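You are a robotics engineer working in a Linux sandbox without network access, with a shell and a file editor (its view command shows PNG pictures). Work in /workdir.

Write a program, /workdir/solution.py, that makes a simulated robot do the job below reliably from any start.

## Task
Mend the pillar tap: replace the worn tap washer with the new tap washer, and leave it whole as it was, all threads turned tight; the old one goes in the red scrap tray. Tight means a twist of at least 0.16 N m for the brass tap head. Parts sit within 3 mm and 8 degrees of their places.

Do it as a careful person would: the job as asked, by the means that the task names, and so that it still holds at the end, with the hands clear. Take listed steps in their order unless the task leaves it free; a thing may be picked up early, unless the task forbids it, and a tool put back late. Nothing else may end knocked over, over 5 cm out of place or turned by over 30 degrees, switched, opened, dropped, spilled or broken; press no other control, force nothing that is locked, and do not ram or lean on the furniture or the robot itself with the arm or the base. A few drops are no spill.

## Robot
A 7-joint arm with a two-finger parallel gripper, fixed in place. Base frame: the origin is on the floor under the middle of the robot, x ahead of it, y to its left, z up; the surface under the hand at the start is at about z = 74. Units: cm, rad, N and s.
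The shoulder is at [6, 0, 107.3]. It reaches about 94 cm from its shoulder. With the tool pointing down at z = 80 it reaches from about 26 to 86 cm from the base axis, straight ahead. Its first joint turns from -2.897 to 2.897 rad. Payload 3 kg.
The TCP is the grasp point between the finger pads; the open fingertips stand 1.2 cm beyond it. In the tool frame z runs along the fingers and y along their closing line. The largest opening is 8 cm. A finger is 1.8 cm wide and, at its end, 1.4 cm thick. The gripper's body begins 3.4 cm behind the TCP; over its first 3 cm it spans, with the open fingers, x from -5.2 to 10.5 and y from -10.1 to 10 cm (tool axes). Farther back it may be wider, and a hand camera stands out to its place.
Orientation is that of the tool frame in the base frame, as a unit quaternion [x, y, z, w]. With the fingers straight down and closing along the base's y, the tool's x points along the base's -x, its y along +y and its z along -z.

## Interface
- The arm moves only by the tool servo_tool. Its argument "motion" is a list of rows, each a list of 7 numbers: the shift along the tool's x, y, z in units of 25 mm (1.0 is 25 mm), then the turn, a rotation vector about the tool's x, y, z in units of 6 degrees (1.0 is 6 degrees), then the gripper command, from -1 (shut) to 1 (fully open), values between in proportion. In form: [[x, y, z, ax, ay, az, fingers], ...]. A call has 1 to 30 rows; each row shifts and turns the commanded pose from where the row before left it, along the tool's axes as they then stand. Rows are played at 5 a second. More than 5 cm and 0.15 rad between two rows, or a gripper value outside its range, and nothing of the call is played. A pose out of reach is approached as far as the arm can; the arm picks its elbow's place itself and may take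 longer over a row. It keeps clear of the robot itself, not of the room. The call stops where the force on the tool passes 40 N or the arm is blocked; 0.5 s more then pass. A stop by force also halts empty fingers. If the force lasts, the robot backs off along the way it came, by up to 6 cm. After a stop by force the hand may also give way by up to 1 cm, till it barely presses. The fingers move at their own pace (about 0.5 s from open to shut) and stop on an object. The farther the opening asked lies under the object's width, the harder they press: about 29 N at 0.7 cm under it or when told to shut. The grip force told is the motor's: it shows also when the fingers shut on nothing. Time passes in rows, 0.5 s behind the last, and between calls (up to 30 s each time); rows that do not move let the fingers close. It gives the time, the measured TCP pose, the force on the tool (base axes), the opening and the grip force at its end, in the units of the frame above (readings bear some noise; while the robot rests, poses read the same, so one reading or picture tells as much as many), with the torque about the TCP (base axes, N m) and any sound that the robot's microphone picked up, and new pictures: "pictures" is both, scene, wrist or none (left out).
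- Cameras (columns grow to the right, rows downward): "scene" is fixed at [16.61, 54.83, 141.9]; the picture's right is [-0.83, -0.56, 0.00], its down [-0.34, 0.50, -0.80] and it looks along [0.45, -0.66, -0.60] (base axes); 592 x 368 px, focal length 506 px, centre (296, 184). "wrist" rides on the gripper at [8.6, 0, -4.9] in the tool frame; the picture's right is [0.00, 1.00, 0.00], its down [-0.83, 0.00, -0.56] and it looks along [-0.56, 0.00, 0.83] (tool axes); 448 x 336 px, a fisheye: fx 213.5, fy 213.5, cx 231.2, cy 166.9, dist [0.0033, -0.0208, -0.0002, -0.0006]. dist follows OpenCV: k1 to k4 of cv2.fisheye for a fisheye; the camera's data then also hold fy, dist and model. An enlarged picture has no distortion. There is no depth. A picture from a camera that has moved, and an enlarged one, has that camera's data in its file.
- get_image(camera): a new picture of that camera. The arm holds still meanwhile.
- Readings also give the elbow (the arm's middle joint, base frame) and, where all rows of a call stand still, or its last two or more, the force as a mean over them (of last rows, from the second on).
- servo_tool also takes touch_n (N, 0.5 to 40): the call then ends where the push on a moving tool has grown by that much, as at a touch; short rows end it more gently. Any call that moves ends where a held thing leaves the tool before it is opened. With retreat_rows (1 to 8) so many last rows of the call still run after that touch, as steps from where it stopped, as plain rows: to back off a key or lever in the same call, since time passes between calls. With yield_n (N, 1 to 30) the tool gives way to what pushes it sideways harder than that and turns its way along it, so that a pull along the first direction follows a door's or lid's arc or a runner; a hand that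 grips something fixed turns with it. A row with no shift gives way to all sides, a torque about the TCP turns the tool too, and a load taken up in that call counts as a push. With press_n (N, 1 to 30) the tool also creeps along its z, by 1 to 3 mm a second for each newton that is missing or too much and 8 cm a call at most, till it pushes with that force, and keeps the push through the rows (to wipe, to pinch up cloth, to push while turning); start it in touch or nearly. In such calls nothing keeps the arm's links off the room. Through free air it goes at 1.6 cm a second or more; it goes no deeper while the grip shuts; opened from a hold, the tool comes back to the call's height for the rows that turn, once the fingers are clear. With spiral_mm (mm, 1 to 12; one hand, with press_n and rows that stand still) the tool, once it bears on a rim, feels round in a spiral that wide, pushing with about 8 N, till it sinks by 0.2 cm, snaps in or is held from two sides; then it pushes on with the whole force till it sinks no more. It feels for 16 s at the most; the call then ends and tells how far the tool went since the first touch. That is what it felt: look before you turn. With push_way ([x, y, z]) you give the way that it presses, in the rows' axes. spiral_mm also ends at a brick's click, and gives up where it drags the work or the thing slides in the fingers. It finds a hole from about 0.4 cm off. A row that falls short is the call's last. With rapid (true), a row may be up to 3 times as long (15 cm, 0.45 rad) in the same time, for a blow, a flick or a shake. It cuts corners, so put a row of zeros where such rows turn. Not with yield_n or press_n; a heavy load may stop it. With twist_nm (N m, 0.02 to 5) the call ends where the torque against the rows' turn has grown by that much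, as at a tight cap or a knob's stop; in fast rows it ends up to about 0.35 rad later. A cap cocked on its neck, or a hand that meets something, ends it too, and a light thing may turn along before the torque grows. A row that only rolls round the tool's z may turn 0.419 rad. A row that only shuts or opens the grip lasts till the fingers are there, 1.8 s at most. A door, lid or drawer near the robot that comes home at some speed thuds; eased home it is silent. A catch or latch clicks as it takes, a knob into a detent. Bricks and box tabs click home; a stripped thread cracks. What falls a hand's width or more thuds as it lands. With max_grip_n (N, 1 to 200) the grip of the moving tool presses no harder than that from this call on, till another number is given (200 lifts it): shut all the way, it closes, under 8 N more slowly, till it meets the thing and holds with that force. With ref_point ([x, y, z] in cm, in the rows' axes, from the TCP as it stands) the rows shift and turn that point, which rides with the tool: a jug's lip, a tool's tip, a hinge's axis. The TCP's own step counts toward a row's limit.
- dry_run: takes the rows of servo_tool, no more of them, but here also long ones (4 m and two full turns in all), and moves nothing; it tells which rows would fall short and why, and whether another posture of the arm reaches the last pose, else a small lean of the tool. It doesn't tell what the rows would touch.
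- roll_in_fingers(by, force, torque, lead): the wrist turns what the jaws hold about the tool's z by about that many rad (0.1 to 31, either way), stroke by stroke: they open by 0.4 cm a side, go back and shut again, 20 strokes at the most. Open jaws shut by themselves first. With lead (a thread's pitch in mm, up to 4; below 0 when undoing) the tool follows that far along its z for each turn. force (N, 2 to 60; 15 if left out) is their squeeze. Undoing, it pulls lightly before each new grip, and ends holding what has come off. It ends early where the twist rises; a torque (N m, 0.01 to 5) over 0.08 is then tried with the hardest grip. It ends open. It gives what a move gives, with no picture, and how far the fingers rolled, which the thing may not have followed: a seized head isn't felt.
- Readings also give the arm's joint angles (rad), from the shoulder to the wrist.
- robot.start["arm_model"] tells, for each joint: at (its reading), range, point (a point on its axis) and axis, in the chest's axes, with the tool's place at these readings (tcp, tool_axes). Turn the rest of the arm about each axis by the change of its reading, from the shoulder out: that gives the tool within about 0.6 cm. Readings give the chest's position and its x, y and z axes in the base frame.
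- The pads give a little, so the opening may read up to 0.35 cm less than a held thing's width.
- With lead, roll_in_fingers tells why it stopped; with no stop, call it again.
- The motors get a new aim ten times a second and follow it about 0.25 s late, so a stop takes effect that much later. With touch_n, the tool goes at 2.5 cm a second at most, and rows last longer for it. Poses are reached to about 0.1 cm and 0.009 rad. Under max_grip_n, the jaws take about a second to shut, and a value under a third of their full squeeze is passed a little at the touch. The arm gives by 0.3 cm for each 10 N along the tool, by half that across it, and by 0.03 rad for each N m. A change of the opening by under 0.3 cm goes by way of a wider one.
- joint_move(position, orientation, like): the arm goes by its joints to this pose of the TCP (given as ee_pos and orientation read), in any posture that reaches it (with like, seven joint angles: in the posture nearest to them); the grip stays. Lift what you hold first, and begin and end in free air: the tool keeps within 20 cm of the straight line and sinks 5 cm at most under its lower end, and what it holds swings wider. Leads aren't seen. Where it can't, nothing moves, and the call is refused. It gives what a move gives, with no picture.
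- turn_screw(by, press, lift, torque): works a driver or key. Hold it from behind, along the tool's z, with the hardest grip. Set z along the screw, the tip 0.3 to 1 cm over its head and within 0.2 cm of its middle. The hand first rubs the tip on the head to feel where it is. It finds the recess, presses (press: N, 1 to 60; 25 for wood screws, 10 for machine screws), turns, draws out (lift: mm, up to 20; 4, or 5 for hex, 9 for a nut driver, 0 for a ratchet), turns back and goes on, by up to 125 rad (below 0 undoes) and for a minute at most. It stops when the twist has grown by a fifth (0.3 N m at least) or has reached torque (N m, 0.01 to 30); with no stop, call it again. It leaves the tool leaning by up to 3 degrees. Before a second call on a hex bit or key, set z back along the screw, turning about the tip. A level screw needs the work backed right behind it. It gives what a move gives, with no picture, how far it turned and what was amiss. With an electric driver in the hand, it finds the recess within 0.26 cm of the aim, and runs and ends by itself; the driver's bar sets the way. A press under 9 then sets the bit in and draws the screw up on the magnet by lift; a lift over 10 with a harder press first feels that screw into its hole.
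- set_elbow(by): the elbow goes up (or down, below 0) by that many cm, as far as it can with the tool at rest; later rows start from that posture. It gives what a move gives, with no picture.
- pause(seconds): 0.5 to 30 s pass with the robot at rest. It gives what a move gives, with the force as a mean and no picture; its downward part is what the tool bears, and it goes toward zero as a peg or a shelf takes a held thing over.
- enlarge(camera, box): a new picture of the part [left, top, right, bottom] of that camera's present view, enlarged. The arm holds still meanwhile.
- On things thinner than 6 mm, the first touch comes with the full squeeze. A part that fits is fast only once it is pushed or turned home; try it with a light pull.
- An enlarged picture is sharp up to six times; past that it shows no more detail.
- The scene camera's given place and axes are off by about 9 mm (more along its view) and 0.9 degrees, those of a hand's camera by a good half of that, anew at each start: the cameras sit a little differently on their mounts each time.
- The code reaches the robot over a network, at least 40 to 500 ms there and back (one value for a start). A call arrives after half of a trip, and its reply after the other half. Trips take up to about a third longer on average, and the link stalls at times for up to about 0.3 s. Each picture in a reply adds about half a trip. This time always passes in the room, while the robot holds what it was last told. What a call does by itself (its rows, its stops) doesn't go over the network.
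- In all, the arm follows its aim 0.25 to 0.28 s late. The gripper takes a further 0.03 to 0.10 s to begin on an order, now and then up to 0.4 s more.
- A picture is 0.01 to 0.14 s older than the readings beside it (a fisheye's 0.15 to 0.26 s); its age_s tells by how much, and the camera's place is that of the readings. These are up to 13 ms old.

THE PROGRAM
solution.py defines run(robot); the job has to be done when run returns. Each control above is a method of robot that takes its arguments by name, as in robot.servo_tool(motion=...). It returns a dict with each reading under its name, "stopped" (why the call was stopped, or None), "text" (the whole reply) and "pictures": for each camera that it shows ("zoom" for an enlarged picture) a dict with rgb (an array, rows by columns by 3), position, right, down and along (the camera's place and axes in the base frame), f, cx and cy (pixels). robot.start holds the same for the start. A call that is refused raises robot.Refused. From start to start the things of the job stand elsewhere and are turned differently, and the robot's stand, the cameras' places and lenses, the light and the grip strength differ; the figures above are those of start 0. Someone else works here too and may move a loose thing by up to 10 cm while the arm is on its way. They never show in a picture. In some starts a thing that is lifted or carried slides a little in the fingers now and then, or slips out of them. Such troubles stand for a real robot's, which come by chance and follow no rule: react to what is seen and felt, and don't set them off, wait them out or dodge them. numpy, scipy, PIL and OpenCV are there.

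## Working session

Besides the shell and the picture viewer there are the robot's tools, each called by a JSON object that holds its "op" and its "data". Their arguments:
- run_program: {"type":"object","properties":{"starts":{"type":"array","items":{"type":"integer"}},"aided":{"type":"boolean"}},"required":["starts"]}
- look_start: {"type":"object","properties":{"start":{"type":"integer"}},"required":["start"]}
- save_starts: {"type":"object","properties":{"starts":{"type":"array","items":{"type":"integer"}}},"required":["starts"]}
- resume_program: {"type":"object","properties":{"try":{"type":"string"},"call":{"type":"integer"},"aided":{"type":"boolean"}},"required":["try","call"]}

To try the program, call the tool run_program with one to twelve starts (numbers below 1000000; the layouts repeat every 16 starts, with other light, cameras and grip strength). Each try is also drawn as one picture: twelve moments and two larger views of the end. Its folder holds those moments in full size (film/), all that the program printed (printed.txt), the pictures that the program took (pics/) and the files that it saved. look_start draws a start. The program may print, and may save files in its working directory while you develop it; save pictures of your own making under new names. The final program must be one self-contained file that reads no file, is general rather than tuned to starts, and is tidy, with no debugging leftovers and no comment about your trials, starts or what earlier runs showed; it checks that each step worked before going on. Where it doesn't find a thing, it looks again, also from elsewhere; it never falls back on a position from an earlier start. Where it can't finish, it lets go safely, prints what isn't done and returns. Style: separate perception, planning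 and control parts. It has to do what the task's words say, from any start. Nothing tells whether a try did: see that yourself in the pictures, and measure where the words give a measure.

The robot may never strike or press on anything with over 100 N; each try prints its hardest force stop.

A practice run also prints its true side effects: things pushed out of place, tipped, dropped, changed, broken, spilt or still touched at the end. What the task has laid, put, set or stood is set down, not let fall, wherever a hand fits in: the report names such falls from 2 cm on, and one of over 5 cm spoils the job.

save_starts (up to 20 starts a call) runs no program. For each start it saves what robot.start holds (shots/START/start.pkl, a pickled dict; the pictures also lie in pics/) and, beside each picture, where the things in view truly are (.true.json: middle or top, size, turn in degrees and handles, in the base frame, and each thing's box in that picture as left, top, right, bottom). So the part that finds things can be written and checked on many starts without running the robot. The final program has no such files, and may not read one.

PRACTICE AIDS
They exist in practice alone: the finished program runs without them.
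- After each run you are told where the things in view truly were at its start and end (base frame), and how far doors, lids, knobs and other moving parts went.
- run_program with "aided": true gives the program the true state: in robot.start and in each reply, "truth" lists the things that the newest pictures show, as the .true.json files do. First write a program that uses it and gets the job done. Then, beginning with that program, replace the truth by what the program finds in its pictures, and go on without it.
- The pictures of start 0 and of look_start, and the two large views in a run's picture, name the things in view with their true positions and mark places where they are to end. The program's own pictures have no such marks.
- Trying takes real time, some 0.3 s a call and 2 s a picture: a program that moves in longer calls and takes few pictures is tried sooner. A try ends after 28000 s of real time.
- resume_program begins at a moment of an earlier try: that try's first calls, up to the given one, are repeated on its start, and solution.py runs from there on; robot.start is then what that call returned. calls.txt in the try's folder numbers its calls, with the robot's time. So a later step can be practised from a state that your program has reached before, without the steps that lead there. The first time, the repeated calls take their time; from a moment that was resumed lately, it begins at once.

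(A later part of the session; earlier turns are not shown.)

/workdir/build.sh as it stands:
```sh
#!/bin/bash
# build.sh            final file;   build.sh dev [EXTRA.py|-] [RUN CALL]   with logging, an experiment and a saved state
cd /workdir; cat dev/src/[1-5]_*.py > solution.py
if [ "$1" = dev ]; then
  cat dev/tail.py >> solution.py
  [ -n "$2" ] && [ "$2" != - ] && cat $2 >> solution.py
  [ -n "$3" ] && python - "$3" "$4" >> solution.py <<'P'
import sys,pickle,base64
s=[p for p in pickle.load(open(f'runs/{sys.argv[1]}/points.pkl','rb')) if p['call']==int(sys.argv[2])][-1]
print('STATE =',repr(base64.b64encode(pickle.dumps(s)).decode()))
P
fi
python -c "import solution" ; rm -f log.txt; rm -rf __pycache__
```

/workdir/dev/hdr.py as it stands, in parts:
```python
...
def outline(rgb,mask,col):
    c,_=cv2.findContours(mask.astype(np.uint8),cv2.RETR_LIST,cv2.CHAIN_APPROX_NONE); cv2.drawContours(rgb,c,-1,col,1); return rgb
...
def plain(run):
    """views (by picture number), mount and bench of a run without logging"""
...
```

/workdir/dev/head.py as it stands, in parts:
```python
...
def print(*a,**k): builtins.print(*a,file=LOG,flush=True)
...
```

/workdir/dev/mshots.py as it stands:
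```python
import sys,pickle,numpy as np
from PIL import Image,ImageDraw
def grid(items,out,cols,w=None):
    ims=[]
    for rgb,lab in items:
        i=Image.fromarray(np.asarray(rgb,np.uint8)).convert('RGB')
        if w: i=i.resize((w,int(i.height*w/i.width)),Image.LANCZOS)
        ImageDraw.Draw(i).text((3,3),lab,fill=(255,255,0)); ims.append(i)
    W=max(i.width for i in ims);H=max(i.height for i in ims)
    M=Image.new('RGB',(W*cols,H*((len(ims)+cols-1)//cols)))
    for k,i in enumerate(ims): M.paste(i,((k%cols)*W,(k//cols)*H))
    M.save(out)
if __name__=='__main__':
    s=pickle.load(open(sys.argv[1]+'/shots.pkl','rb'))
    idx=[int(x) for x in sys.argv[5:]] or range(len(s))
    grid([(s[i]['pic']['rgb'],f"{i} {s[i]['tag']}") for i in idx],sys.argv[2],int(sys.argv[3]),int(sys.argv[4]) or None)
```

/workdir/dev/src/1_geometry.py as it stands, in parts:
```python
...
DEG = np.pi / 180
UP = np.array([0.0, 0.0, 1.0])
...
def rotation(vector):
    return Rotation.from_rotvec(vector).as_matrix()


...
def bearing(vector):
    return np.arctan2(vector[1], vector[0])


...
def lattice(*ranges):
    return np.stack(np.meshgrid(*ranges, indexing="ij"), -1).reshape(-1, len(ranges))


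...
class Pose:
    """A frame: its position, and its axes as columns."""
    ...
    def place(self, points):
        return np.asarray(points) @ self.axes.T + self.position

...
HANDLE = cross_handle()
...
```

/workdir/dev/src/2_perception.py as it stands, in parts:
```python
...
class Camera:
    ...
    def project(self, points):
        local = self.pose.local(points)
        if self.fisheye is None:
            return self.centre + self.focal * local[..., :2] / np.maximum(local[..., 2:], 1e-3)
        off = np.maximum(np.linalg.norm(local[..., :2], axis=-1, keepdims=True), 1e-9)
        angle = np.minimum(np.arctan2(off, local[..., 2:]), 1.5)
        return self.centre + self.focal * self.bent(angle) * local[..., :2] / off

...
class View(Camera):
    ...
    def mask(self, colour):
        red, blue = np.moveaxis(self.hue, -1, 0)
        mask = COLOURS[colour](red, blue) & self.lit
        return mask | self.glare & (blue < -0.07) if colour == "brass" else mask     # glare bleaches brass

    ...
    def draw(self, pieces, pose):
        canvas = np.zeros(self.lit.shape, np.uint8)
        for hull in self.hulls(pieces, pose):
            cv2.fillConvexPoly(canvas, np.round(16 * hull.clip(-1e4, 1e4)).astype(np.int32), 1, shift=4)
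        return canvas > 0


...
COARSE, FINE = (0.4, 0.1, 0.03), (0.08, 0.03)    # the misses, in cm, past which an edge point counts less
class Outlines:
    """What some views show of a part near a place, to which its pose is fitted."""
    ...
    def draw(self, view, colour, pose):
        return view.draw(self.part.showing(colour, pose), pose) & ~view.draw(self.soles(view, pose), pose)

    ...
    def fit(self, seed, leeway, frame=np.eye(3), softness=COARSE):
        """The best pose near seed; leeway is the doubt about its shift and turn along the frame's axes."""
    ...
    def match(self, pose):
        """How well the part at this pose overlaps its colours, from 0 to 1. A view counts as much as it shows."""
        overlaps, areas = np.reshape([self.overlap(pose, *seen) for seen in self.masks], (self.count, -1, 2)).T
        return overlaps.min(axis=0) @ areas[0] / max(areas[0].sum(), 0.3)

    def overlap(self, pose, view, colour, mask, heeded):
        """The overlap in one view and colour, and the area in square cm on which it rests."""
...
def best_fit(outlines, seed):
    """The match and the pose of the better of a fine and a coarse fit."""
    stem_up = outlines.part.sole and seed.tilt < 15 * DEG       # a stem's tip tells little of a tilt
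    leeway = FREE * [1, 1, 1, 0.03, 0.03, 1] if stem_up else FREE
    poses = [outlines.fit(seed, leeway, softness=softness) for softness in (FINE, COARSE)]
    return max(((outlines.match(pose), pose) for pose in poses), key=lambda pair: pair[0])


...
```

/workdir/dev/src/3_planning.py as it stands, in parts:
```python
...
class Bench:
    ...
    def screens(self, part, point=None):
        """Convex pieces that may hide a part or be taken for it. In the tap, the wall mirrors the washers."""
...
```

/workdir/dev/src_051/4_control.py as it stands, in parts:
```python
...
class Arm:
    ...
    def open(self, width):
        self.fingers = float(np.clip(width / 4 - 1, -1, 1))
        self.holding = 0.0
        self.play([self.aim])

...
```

```bash
cd /workdir && grep -n -E "^(EST|SAY|STEP|GRIP|GRAB|PINCH)" runs/056_start10/log.txt | head -20 | cut -c1-220
```

```text
1:STEP put the worn washer in the scrap tray POINT call=240 t=386.6
6:ESTs worn washer at call 249 [25.07 40.59 77.36] err=[-0.09  0.01 -0.04] tilt=178.6/180 dyaw=-0.1 match=0.85 0.7s
9:PINCH worn washer at [-0.   0.   0.3] angles [85.51  0.    0.  ] then [ 2.4 52.5]
26:SAY While trying to put the worn washer in the scrap tray: the tray has moved or has no room for the hand
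27:STEP put the worn washer in the scrap tray POINT call=271 t=444.9
28:GRIP worn washer at call 273 shift=[0. 0. 0.] swing=[0. 0. 0.] new err=[-0.05  0.03 -0.06] tilt=178.4/180 dyaw=1.0 old err=[-0.05  0.03 -0.06] tilt=178.4/180 dyaw=1.0 match=0.92 0.2s
33:GRIP worn washer at call 279 shift=[0. 0. 0.] swing=[0. 0. 0.] new err=[ 0.1  -0.12  0.04] tilt=128.2/128 dyaw=7.3 old err=[ 0.1  -0.12  0.04] tilt=128.2/128 dyaw=7.3 match=0.85 0.1s
44:ESTs worn washer at call 295 [54.55 24.21 75.35] err=[-0.07 -0.02  0.06] tilt=106.8/105 dyaw=6.6 match=0.91 0.6s
47:PINCH worn washer at [-1.21  0.02  2.94] angles [118.56 -34.    -0.  ] then [ 0.32 62.5 ]
64:SAY While trying to put the worn washer in the scrap tray: the tray has moved or has no room for the hand
65:STEP put the worn washer in the scrap tray POINT call=317 t=529.0
66:GRIP worn washer at call 319 shift=[0. 0. 0.] swing=[0. 0. 0.] new err=[ 0.02 -0.01  0.01] tilt=72.4/70 dyaw=4.6 old err=[ 0.02 -0.01  0.01] tilt=72.4/70 dyaw=4.6 match=0.91 0.1s
71:GRIP worn washer at call 325 shift=[0. 0. 0.] swing=[0. 0. 0.] new err=[ 0.03 -0.    0.06] tilt=10.5/8 dyaw=4.9 old err=[ 0.03 -0.    0.06] tilt=10.5/8 dyaw=4.9 match=0.89 0.5s
82:ESTs worn washer at call 341 [47.5  23.33 74.08] err=[-0.11  0.03  0.08] tilt=0.2/0 dyaw=-6.1 match=0.97 0.5s
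100:GRIP worn washer at call 364 shift=[0. 0. 0.] swing=[0. 0. 0.] new err=[ 0.   -0.02  0.09] tilt=0.2/0 dyaw=5.2 old err=[ 0.   -0.02  0.09] tilt=0.2/0 dyaw=5.2 match=0.92 0.1s
110:ESTt worn washer at call 378 [53.75 39.77 74.44] err=[-0.05  0.07  0.04] tilt=0.1/0 dyaw=4.8 match=0.90 0.1s
111:STEP put the new washer in POINT call=378 t=630.0
114:ESTt new washer at call 384 [34.65 62.34 74.08] err=[-0.05  0.03  0.08] tilt=0.2/0 dyaw=3.8 match=0.95 0.1s
131:GRIP new washer at call 404 shift=[0. 0. 0.] swing=[0. 0. 0.] new err=[-0.06 -0.05  0.02] tilt=0.1/0 dyaw=5.1 old err=[-0.06 -0.05  0.02] tilt=0.1/0 dyaw=5.1 match=0.89 0.1s
143:ESTt new washer at call 419 [51.41 57.22 81.2 ] err=[-0.09  0.01 -0.  ] tilt=0.4/0 dyaw=-3.7 match=0.97 0.0s
```

```bash
cd /workdir && bash build.sh && awk 'length>120' solution.py; wc -l solution.py; rm -rf dev/src_057; cp -r dev/src dev/src_057; grep -n -i -E "truth|pickle|open\(['\"]|debug|TODO" solution.py
```

```text
1787 solution.py
```

{"op": "run_program", "data": {"starts": [159,160,161,162,163,164,165,166,167,168,169,170]}}

```text
start 159: the program ran to its end; ended at 602 s after 430 calls; force stops 0; side effects: none; picture: runs/057_start159/film.png
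truly, at the start (base frame, cm): new tap washer middle [41.9, 67.2, 75.7], turned -18.0 degrees; brass tap head middle [47.9, 53.6, 85.1], turned -45.0 degrees; cross handle middle [47.9, 53.6, 88.2], turned -45.0 degrees; scrap tray top [63.0, 45.6, 74.4], turned -35.0 degrees
truly, at the end (base frame, cm): brass tap head middle [47.9, 53.6, 85.1], turned -46.0 degrees; cross handle middle [47.9, 53.6, 88.2], turned -45.0 degrees; worn tap washer middle [63.0, 45.6, 76.1], turned -71.0 degrees; scrap tray top [63.0, 45.6, 74.4], turned -35.0 degrees; tap leaflet middle [72.2, 61.9, 87.3], turned -45.0 degrees; red scrap tray middle [63.0, 45.6, 74.9], turned -35.0 degrees; trap body middle [72.6, 30.9, 77.6], turned 45.0 degrees; red seal middle [65.3, 22.1, 74.6], turned -45.0 degrees; trap bottom middle [79.8, 23.2, 76.6], turned -45.0 degrees; black sealing ring middle [72.7, 16.1, 75.2], turned -45.0 degrees; seal rest middle [72.7, 16.1, 74.5], turned -45.0 degrees
The tap is mended.

start 160: the program ran to its end; ended at 668 s after 437 calls; force stops 0; side effects: none; picture: runs/057_start160/film.png
truly, at the start (base frame, cm): new tap washer middle [49.8, 14.9, 75.7], turned 68.0 degrees; brass tap head middle [66.8, 9.0, 85.1], turned -90.0 degrees; cross handle middle [66.8, 9.0, 88.2], turned -90.0 degrees; scrap tray top [53.3, 2.9, 74.4], turned -118.0 degrees; red scrap tray middle [53.3, 2.9, 74.9], turned -118.0 degrees
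truly, at the end (base frame, cm): brass tap head middle [66.8, 9.0, 85.1], turned -91.0 degrees; cross handle middle [66.8, 9.0, 88.2], turned -90.0 degrees; worn tap washer middle [53.3, 2.9, 76.1], turned -102.0 degrees; scrap tray top [53.3, 2.9, 74.4], turned -118.0 degrees; red scrap tray middle [53.3, 2.9, 74.9], turned -118.0 degrees; trap body middle [68.2, -24.5, 77.6], turned 0.0 degrees; red seal middle [56.8, -25.5, 74.6], turned -90.0 degrees; tap leaflet middle [88.3, 1.7, 87.3], turned -78.0 degrees
The tap is mended.

start 161: the program ran to its end; ended at 681 s after 430 calls; force stops 0; side effects: none; picture: runs/057_start161/film.png
truly, at the start (base frame, cm): new tap washer middle [62.8, 23.5, 75.7], turned -51.0 degrees; brass tap head middle [66.8, 14.0, 85.1], turned -90.0 degrees; cross handle middle [66.8, 14.0, 88.2], turned -90.0 degrees; scrap tray top [61.9, -5.3, 74.4], turned -117.0 degrees
truly, at the end (base frame, cm): brass tap head middle [66.8, 14.0, 85.1], turned -91.0 degrees; cross handle middle [66.8, 14.0, 88.2], turned -90.0 degrees; worn tap washer middle [62.0, -5.3, 76.1], turned -105.0 degrees; scrap tray top [61.9, -5.3, 74.4], turned -117.0 degrees; red scrap tray middle [61.9, -5.3, 74.9], turned -117.0 degrees; trap body middle [68.2, -19.5, 77.6], turned 0.0 degrees; tap leaflet middle [86.8, 4.2, 87.3], turned -86.0 degrees; red seal middle [56.8, -20.5, 74.6], turned -90.0 degrees; trap bottom middle [67.8, -30.0, 76.6], turned -90.0 degrees; black sealing ring middle [57.8, -30.0, 75.2], turned -90.0 degrees; seal rest middle [57.8, -30.0, 74.5], turned -90.0 degrees
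While trying to take the handle off: the part slipped out of the fingers
The tap is mended.

start 162: the program ran to its end; ended at 739 s after 508 calls; force stops 0; side effects: none; picture: runs/057_start162/film.png
truly, at the start (base frame, cm): new tap washer middle [33.6, 54.4, 75.7], turned -133.0 degrees; brass tap head middle [51.5, 50.1, 85.1], turned -45.0 degrees; cross handle middle [51.5, 50.1, 88.2], turned -45.0 degrees; scrap tray top [57.6, 33.7, 74.4], turned -53.0 degrees
truly, at the end (base frame, cm): new tap washer middle [33.6, 54.4, 75.7], turned -133.0 degrees; brass tap head middle [51.5, 50.1, 85.1], turned -45.0 degrees; cross handle middle [51.7, 50.6, 88.5], turned -40.0 degrees; scrap tray top [57.6, 33.7, 74.4], turned -53.0 degrees; tap leaflet middle [62.7, 72.2, 87.3], turned -48.0 degrees
While trying to take the handle off: the part slid in the fingers
While trying to take the handle off: the part slipped out of the fingers
While trying to take the handle off: the handle isn't in sight
While trying to take the handle off: the handle isn't in sight
While trying to take the handle off: the handle isn't in sight
Not done: take the handle off; take the head out; put the worn washer in the scrap tray; put the new washer in; screw the head in tight; push the handle on; see that the worn washer is still in the tray

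start 163: the program ran to its end; ended at 604 s after 430 calls; force stops 0; side effects: none; picture: runs/057_start163/film.png
truly, at the start (base frame, cm): new tap washer middle [45.3, 54.3, 75.7], turned 79.0 degrees; brass tap head middle [58.5, 57.1, 85.1], turned -45.0 degrees; cross handle middle [58.5, 57.1, 88.2], turned -45.0 degrees; scrap tray top [53.7, 37.7, 74.4], turned -59.0 degrees
truly, at the end (base frame, cm): brass tap head middle [58.5, 57.1, 85.1], turned -47.0 degrees; cross handle middle [58.5, 57.1, 88.2], turned -45.0 degrees; worn tap washer middle [53.5, 37.8, 76.1], turned -54.0 degrees; scrap tray top [53.7, 37.7, 74.4], turned -59.0 degrees; red scrap tray middle [53.7, 37.7, 74.9], turned -59.0 degrees; red seal middle [75.9, 25.7, 74.6], turned -45.0 degrees; trap body middle [83.3, 34.5, 77.6], turned 45.0 degrees
While trying to take the handle off: the part slipped out of the fingers
The tap is mended.

start 164: the program ran to its end; ended at 817 s after 619 calls; force stops 0; side effects: none; picture: runs/057_start164/film.png
truly, at the start (base frame, cm): new tap washer middle [45.9, 43.9, 75.7], turned -61.0 degrees; brass tap head middle [47.9, 53.6, 85.1], turned -45.0 degrees; cross handle middle [47.9, 53.6, 88.2], turned -45.0 degrees; scrap tray top [61.6, 43.3, 74.4], turned -49.0 degrees
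truly, at the end (base frame, cm): brass tap head middle [47.9, 53.6, 85.1], turned -106.0 degrees; cross handle middle [47.9, 53.6, 88.2], turned -45.0 degrees; worn tap washer middle [61.7, 43.0, 75.2], turned -157.0 degrees; scrap tray top [61.8, 43.1, 74.4], turned -49.0 degrees; red scrap tray middle [61.8, 43.1, 74.9], turned -49.0 degrees; trap body middle [72.6, 30.9, 77.6], turned 45.0 degrees; red seal middle [65.3, 22.1, 74.6], turned -45.0 degrees; trap bottom middle [79.8, 23.2, 76.6], turned -45.0 degrees; tap leaflet middle [57.9, 74.1, 87.3], turned -40.0 degrees; black sealing ring middle [72.7, 16.1, 75.2], turned -45.0 degrees; seal rest middle [72.7, 16.1, 74.5], turned -45.0 degrees
While trying to take the head out: the part slipped out of the fingers
While trying to put the worn washer in the scrap tray: the part slipped out of the fingers
While trying to put the worn washer in the scrap tray: the part slipped out of the fingers
While trying to screw the head in tight: the part slipped out of the fingers
While trying to screw the head in tight: the part slipped out of the fingers
The tap is mended.

start 165: the program ran to its end; ended at 592 s after 441 calls; force stops 0; side effects: none; picture: runs/057_start165/film.png
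truly, at the start (base frame, cm): new tap washer middle [77.5, 23.4, 75.7], turned -39.0 degrees; brass tap head middle [66.8, 34.0, 85.1], turned -90.0 degrees; cross handle middle [66.8, 34.0, 88.2], turned -90.0 degrees; scrap tray top [47.5, 28.6, 74.4], turned 103.0 degrees; red scrap tray middle [47.5, 28.6, 74.9], turned 103.0 degrees
truly, at the end (base frame, cm): brass tap head middle [66.8, 34.0, 85.1], turned -90.0 degrees; cross handle middle [66.8, 34.0, 88.2], turned -90.0 degrees; worn tap washer middle [47.6, 28.7, 76.1], turned -86.0 degrees; scrap tray top [47.5, 28.7, 74.4], turned 103.0 degrees; red scrap tray middle [47.5, 28.7, 74.9], turned 103.0 degrees; red seal middle [56.8, -0.5, 74.6], turned -90.0 degrees
The tap is mended.

start 166: the program ran to its end; ended at 724 s after 439 calls; force stops 1, the hardest at 40 N; side effects: none; picture: runs/057_start166/film.png
truly, at the start (base frame, cm): new tap washer middle [38.4, 61.8, 75.7], turned -128.0 degrees; brass tap head middle [47.9, 67.7, 85.1], turned -45.0 degrees; cross handle middle [47.9, 67.7, 88.2], turned -45.0 degrees; scrap tray top [44.2, 47.5, 74.4], turned -23.0 degrees
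truly, at the end (base frame, cm): brass tap head middle [47.9, 67.7, 85.1], turned -45.0 degrees; cross handle middle [47.9, 67.7, 88.2], turned -45.0 degrees; worn tap washer middle [44.1, 47.4, 76.1], turned -58.0 degrees; scrap tray top [44.2, 47.4, 74.4], turned -23.0 degrees; red scrap tray middle [44.2, 47.4, 74.9], turned -23.0 degrees; red seal middle [65.3, 36.3, 74.6], turned -45.0 degrees; trap body middle [72.6, 45.1, 77.6], turned 45.0 degrees
While trying to take the head out: the arm was held up (stopped in row 3: the force on the tool passed its limit at 40 N (the readings are from after the stop); the commanded pose is now the measured one)
The tap is mended.

start 167: the program ran to its end; ended at 547 s after 434 calls; force stops 0; side effects: none; picture: runs/057_start167/film.png
truly, at the start (base frame, cm): new tap washer middle [53.0, 17.7, 75.7], turned -16.0 degrees; brass tap head middle [66.8, 9.0, 85.1], turned -90.0 degrees; cross handle middle [66.8, 9.0, 88.2], turned -90.0 degrees; scrap tray top [49.8, 1.2, 74.4], turned -117.0 degrees
truly, at the end (base frame, cm): brass tap head middle [66.8, 9.0, 85.1], turned -91.0 degrees; cross handle middle [66.8, 9.0, 88.2], turned -89.0 degrees; worn tap washer middle [49.9, 1.3, 76.1], turned -93.0 degrees; scrap tray top [49.8, 1.2, 74.4], turned -117.0 degrees; red scrap tray middle [49.8, 1.2, 74.9], turned -117.0 degrees; red seal middle [56.8, -25.5, 74.6], turned -90.0 degrees; trap body middle [68.2, -24.5, 77.6], turned 0.0 degrees
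The tap is mended.

start 168: the program ran to its end; ended at 563 s after 420 calls; force stops 0; side effects: none; picture: runs/057_start168/film.png
truly, at the start (base frame, cm): new tap washer middle [41.3, 54.6, 75.7], turned 171.0 degrees; brass tap head middle [51.5, 50.1, 85.1], turned -45.0 degrees; cross handle middle [51.5, 50.1, 88.2], turned -45.0 degrees; scrap tray top [49.2, 35.3, 74.4], turned -40.0 degrees
truly, at the end (base frame, cm): brass tap head middle [51.5, 50.1, 85.1], turned -46.0 degrees; cross handle middle [51.5, 50.1, 88.2], turned -45.0 degrees; worn tap washer middle [49.1, 35.3, 76.1], turned -52.0 degrees; scrap tray top [49.2, 35.3, 74.4], turned -40.0 degrees; red scrap tray middle [49.2, 35.3, 74.9], turned -40.0 degrees; tap leaflet middle [64.1, 60.4, 87.3], turned -50.0 degrees; trap body middle [76.2, 27.4, 77.6], turned 45.0 degrees; red seal middle [68.8, 18.6, 74.6], turned -45.0 degrees
The tap is mended.

start 169: the program ran to its end; ended at 645 s after 431 calls; force stops 0; side effects: none; picture: runs/057_start169/film.png
truly, at the start (base frame, cm): new tap washer middle [27.9, 49.4, 75.7], turned 52.0 degrees; brass tap head middle [47.9, 53.6, 85.1], turned -45.0 degrees; cross handle middle [47.9, 53.6, 88.2], turned -45.0 degrees; scrap tray top [47.5, 36.7, 74.4], turned -63.0 degrees; red scrap tray middle [47.5, 36.7, 74.9], turned -63.0 degrees; red seal middle [65.3, 22.1, 74.6], turned -45.0 degrees; trap body middle [72.6, 30.9, 77.6], turned 45.0 degrees
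truly, at the end (base frame, cm): brass tap head middle [47.9, 53.6, 85.1], turned -47.0 degrees; cross handle middle [47.9, 53.6, 88.2], turned -45.0 degrees; worn tap washer middle [47.4, 36.7, 76.1], turned -55.0 degrees; scrap tray top [47.6, 36.7, 74.4], turned -63.0 degrees; red scrap tray middle [47.6, 36.7, 74.9], turned -63.0 degrees; trap body middle [72.6, 30.9, 77.6], turned 45.0 degrees; red seal middle [65.3, 22.1, 74.6], turned -45.0 degrees; tap leaflet middle [70.3, 65.0, 87.3], turned -43.0 degrees
While trying to take the handle off: the part slipped out of the fingers
The tap is mended.

start 170: the program ran to its end; ended at 677 s after 483 calls; force stops 0; side effects: none; picture: runs/057_start170/film.png
truly, at the start (base frame, cm): new tap washer middle [34.7, 62.3, 75.7], turned -127.0 degrees; brass tap head middle [51.5, 57.1, 85.1], turned -45.0 degrees; cross handle middle [51.5, 57.1, 88.2], turned -45.0 degrees; scrap tray top [54.0, 39.6, 74.4], turned -64.0 degrees
truly, at the end (base frame, cm): brass tap head middle [51.5, 57.1, 85.1], turned -48.0 degrees; cross handle middle [51.5, 57.1, 88.2], turned -45.0 degrees; worn tap washer middle [53.9, 39.7, 76.1], turned -56.0 degrees; scrap tray top [54.0, 39.7, 74.4], turned -64.0 degrees; red scrap tray middle [54.0, 39.7, 74.9], turned -64.0 degrees; trap body middle [76.2, 34.5, 77.6], turned 45.0 degrees; red seal middle [68.8, 25.7, 74.6], turned -45.0 degrees; black sealing ring middle [76.2, 19.7, 75.2], turned -45.0 degrees; seal rest middle [76.2, 19.7, 74.5], turned -45.0 degrees; tap leaflet middle [64.6, 73.1, 87.3], turned -51.0 degrees; trap bottom middle [83.3, 26.7, 76.6], turned -45.0 degrees
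While trying to take the handle off: the part slid in the fingers
While trying to take the handle off: the part slipped out of the fingers
While trying to put the new washer in: the part slipped out of the fingers
The tap is mended.
```

```bash
cd /workdir && ls runs/057_start162/pics | grep png | head -60 | tr '\n' ' '; echo; sed -n 60,110p runs/057_start162/calls.txt | tr '\n' ';'; echo; grep -n -v -E "^[0-9]+ [0-9.]+ s [a-z_]+$" runs/057_start166/calls.txt | head; ls runs/057_start166
```

```text
000_scene.png 000_wrist.png 001_wrist.png 002_scene.png 005_wrist.png 008_wrist.png 011_wrist.png 016_zoom.png 022_zoom.png 028_zoom.png 033_zoom.png 039_zoom.png 045_zoom.png 051_zoom.png 056_zoom.png 062_zoom.png 067_zoom.png 073_zoom.png 076_zoom.png 096_wrist.png 100_zoom.png 104_zoom.png 108_wrist.png 110_wrist.png 115_zoom.png 120_zoom.png 124_wrist.png 128_zoom.png 133_zoom.png 137_wrist.png 139_wrist.png 144_zoom.png 149_zoom.png 154_zoom.png 160_zoom.png 163_wrist.png 168_zoom.png 172_zoom.png 176_wrist.png 181_zoom.png 185_zoom.png 189_wrist.png 193_zoom.png 197_zoom.png 200_zoom.png 203_zoom.png 208_zoom.png 212_zoom.png 218_wrist.png 220_wrist.png 224_zoom.png 232_zoom.png 237_wrist.png 241_zoom.png 245_zoom.png 249_wrist.png 250_scene.png 254_zoom.png 257_zoom.png 261_zoom.png 
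60 60.6 s servo_tool;61 61.7 s pause;62 61.7 s enlarge;63 65.0 s servo_tool;64 66.0 s pause;65 66.1 s enlarge;66 66.3 s dry_run;67 69.9 s servo_tool;68 70.6 s servo_tool;69 71.6 s servo_tool;70 72.8 s servo_tool;71 74.6 s servo_tool;72 75.4 s servo_tool;73 76.1 s servo_tool;74 77.7 s servo_tool;75 79.3 s servo_tool;76 80.4 s servo_tool;77 81.3 s servo_tool;78 82.3 s servo_tool;79 85.0 s servo_tool;80 86.2 s servo_tool;81 86.3 s get_image;82 88.0 s servo_tool;83 88.8 s servo_tool;84 89.9 s pause;85 89.9 s enlarge;86 93.2 s servo_tool;87 94.2 s pause;88 94.3 s enlarge;89 97.0 s servo_tool;90 98.8 s servo_tool;91 98.9 s get_image;92 101.8 s servo_tool;93 101.9 s get_image;94 107.2 s servo_tool;95 108.8 s servo_tool;96 109.8 s pause;97 109.9 s enlarge;98 110.8 s servo_tool;99 113.9 s servo_tool;100 115.0 s pause;101 115.1 s enlarge;102 118.0 s servo_tool;103 121.2 s servo_tool;104 121.3 s get_image;105 124.2 s servo_tool;106 125.6 s servo_tool;107 126.7 s pause;108 126.7 s enlarge;109 130.0 s servo_tool;110 131.0 s servo_tool;
calls.txt
film
film.png
pics
printed.txt
solution.py
```

View /workdir/runs/057_start162/film.png

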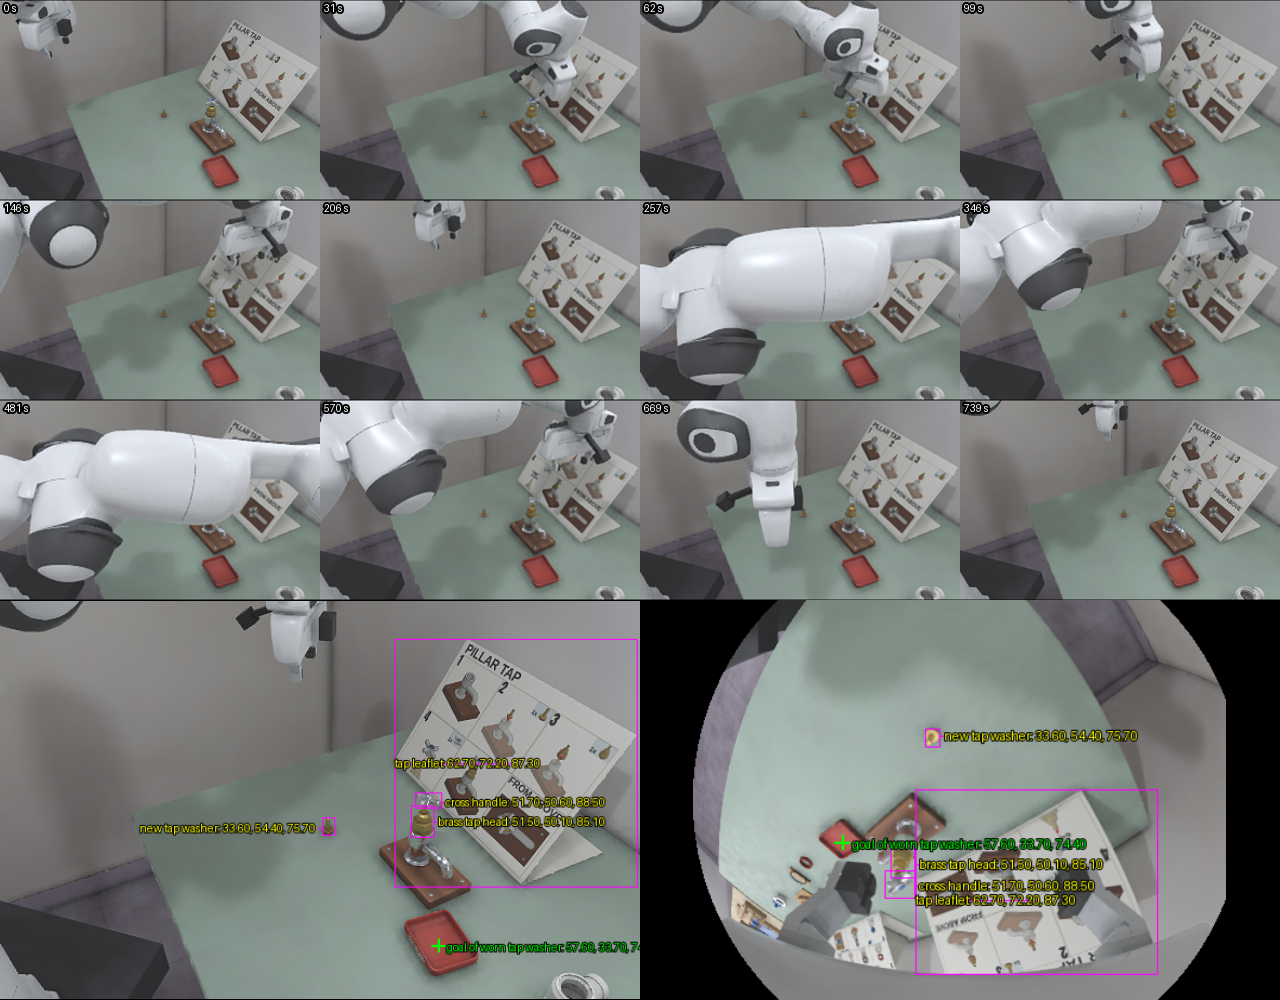

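```bash
cd /workdir && cat > tmp/b1.py <<'E'
exec(open('/workdir/dev/hdr.py').read())
V,m,b,views=plain('057_start162')
items=[]
top=b.tap.position+14.2*UP
ns=[n for n in sorted(V) if V[n].fisheye is None and n>70 and np.linalg.norm(V[n].project(top)-np.array(V[n].lit.shape[::-1])/2)<80]
print(ns)
for n in ns[:8]:
    v=V[n]; rgb=v.rgb.copy(); outline(rgb,v.mask('chrome'),(255,0,255)); outline(rgb,v.mask('blue'),(255,255,0)); items.append((rgb,str(n)))
grid(items[:2]+[(V[n].rgb,str(n)) for n in ns[2:4]]+items[2:4],'/workdir/tmp/b1.png',3,480)
E
python tmp/b1.py
```

```text
[73, 76, 100, 104, 281, 284, 437, 440]
```

View /workdir/tmp/b1.png

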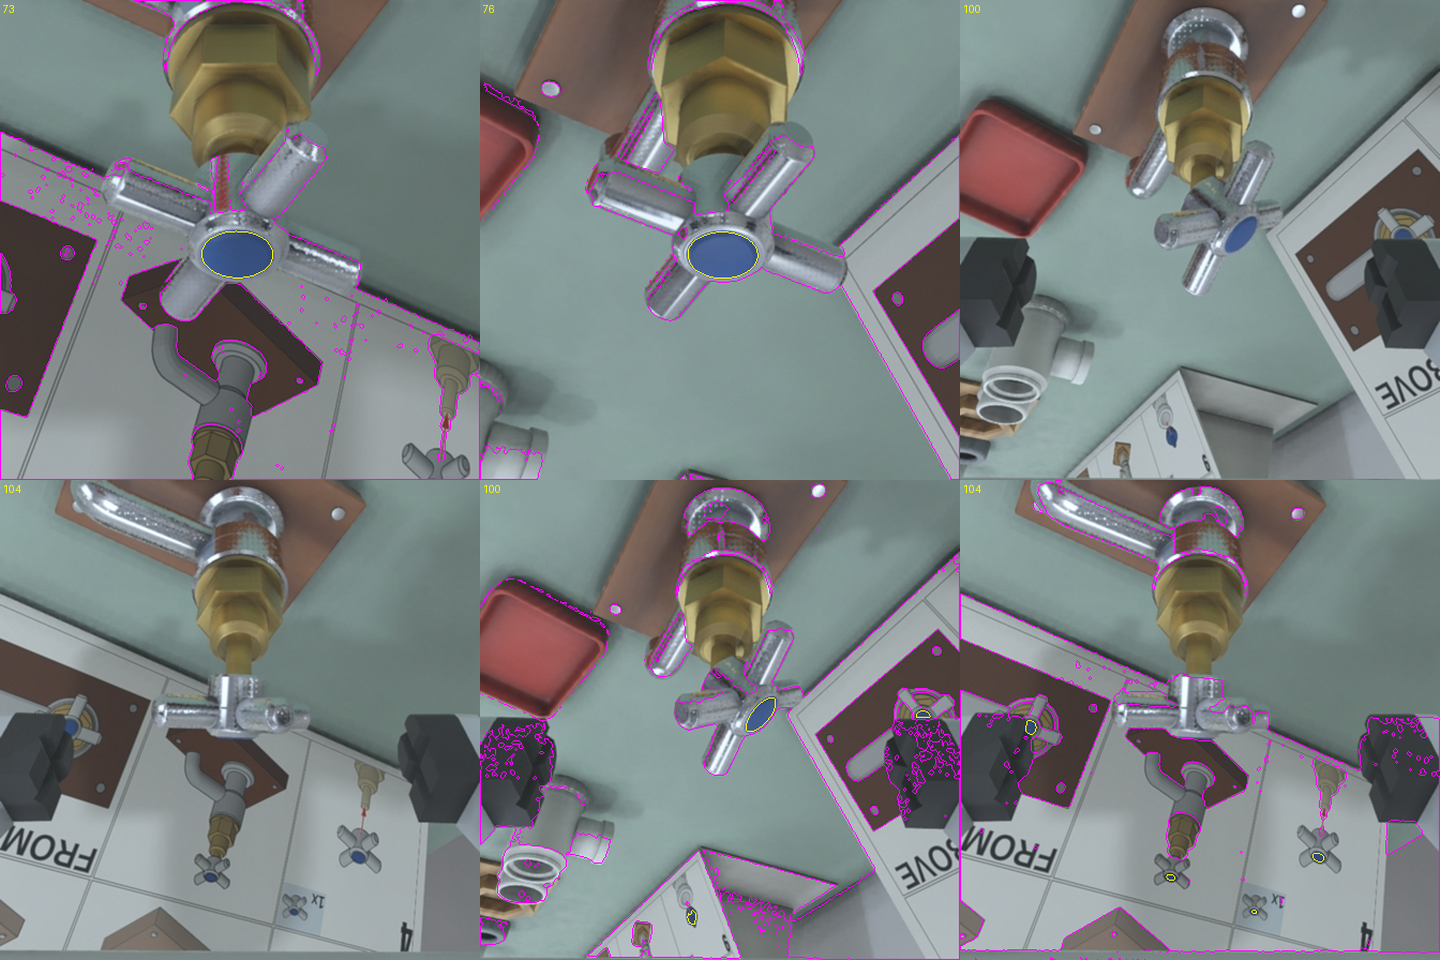

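```bash
cd /workdir && cat > tmp/b2.py <<'E'
exec(open('/workdir/dev/hdr.py').read())
import time
V,m,b,views=plain('057_start162')
seat=b.tap.position+HANDLE.seat*UP
print(b.tap.position)
items=[]
for pair in ((100,104),(281,284),(437,440)):
    vs=[V[n] for n in pair]; blind=b.screens(HANDLE,seat+UP)
    o=Outlines(HANDLE,vs,seat+HANDLE.middle+0.5*UP,HANDLE.size+1,blind=blind)
    t=time.time(); seeds=[]
    for tilt,way,spin in lattice(np.arange(15,56,10),np.arange(0,360,15),np.arange(0,90,15))*DEG:
        seeds.append(Pose(seat+tilt*UP,rotation(way*UP)@rotation([0,tilt,0])@rotation(spin*UP)))
    ms=np.array([o.match(s) for s in seeds]); print(pair,time.time()-t)
    for i in np.argsort(-ms)[:4]:
        s=seeds[i]; p=o.fit(s,np.full(6,0.05),softness=FINE); q=best_fit(o,s)
        print(round(ms[i],2),s.place(HANDLE.middle),round(s.tilt/DEG),round(bearing(s.axes[:,2])/DEG),round(s.yaw/DEG%90),'|',round(o.match(p),2),p.place(HANDLE.middle),round(p.tilt/DEG),round(p.yaw/DEG%90),'|',round(q[0],2),q[1].place(HANDLE.middle),round(q[1].tilt/DEG),round(q[1].yaw/DEG%90))
    p=o.fit(seeds[ms.argmax()],np.full(6,0.05),softness=FINE)
    print([np.round(o.overlap(p,*s),2) for s in o.masks], p.position-seat)
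    for v in vs:
        rgb=v.rgb.copy(); outline(rgb,v.draw(HANDLE.pieces,p),(255,255,0)); outline(rgb,v.draw(HANDLE.looks['blue'],p),(255,0,0)); items.append((rgb[100:350,100:350],''))
grid(items,'/workdir/tmp/b1.png',3,400)
E
python tmp/b2.py
```

```text
[51.4  50.07 74.04]
(100, 104) 3.0026469230651855
0.6 [51.55 50.6  88.63] 35 75 3 | 0.65 [51.5  50.6  88.68] 39 6 | 0.65 [51.46 50.6  88.71] 39 6
0.59 [51.55 50.6  88.63] 35 75 20 | 0.65 [51.49 50.6  88.69] 39 6 | 0.65 [51.43 50.6  88.73] 38 6
0.59 [51.55 50.6  88.63] 35 75 75 | 0.68 [51.51 50.57 88.68] 42 4 | 0.68 [51.48 50.57 88.7 ] 41 4
0.58 [51.55 50.6  88.63] 35 75 36 | 0.67 [51.55 50.57 88.69] 45 32 | 0.73 [51.51 50.57 88.69] 45 8
[array([0.98, 7.83]), array([0.71, 0.96]), array([0.59, 8.14]), array([1.  , 0.21])] [-0.11 -0.03  0.71]
(281, 284) 3.097076177597046
0.58 [51.55 50.6  88.63] 35 75 20 | 0.63 [51.47 50.59 88.71] 39 6 | 0.62 [51.34 50.59 88.8 ] 38 7
0.58 [51.55 50.6  88.63] 35 75 3 | 0.64 [51.46 50.58 88.72] 39 6 | 0.64 [51.39 50.58 88.76] 39 6
0.57 [51.55 50.6  88.63] 35 75 75 | 0.65 [51.48 50.56 88.71] 41 4 | 0.65 [51.42 50.57 88.75] 40 5
0.57 [51.55 50.6  88.63] 35 75 36 | 0.59 [51.46 50.6  88.72] 36 34 | 0.6 [51.23 50.61 88.85] 36 34
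[array([0.97, 7.87]), array([0.7 , 0.94]), array([0.58, 8.4 ]), array([1.  , 0.23])] [-0.14 -0.04  0.74]
(437, 440) 3.039721965789795
0.58 [51.55 50.6  88.63] 35 75 3 | 0.64 [51.5  50.58 88.7 ] 39 6 | 0.64 [51.45 50.58 88.73] 39 6
0.58 [51.55 50.6  88.63] 35 75 20 | 0.63 [51.48 50.58 88.72] 38 6 | 0.62 [51.36 50.59 88.81] 37 7
0.58 [51.55 50.6  88.63] 35 75 75 | 0.65 [51.51 50.55 88.7 ] 41 4 | 0.64 [51.44 50.57 88.75] 40 5
0.58 [51.55 50.6  88.63] 35 75 36 | 0.6 [51.43 50.62 88.72] 34 35 | 0.59 [51.33 50.63 88.76] 33 35
[array([0.97, 7.85]), array([0.7 , 0.95]), array([0.58, 8.21]), array([1.  , 0.21])] [-0.1  -0.05  0.72]
```

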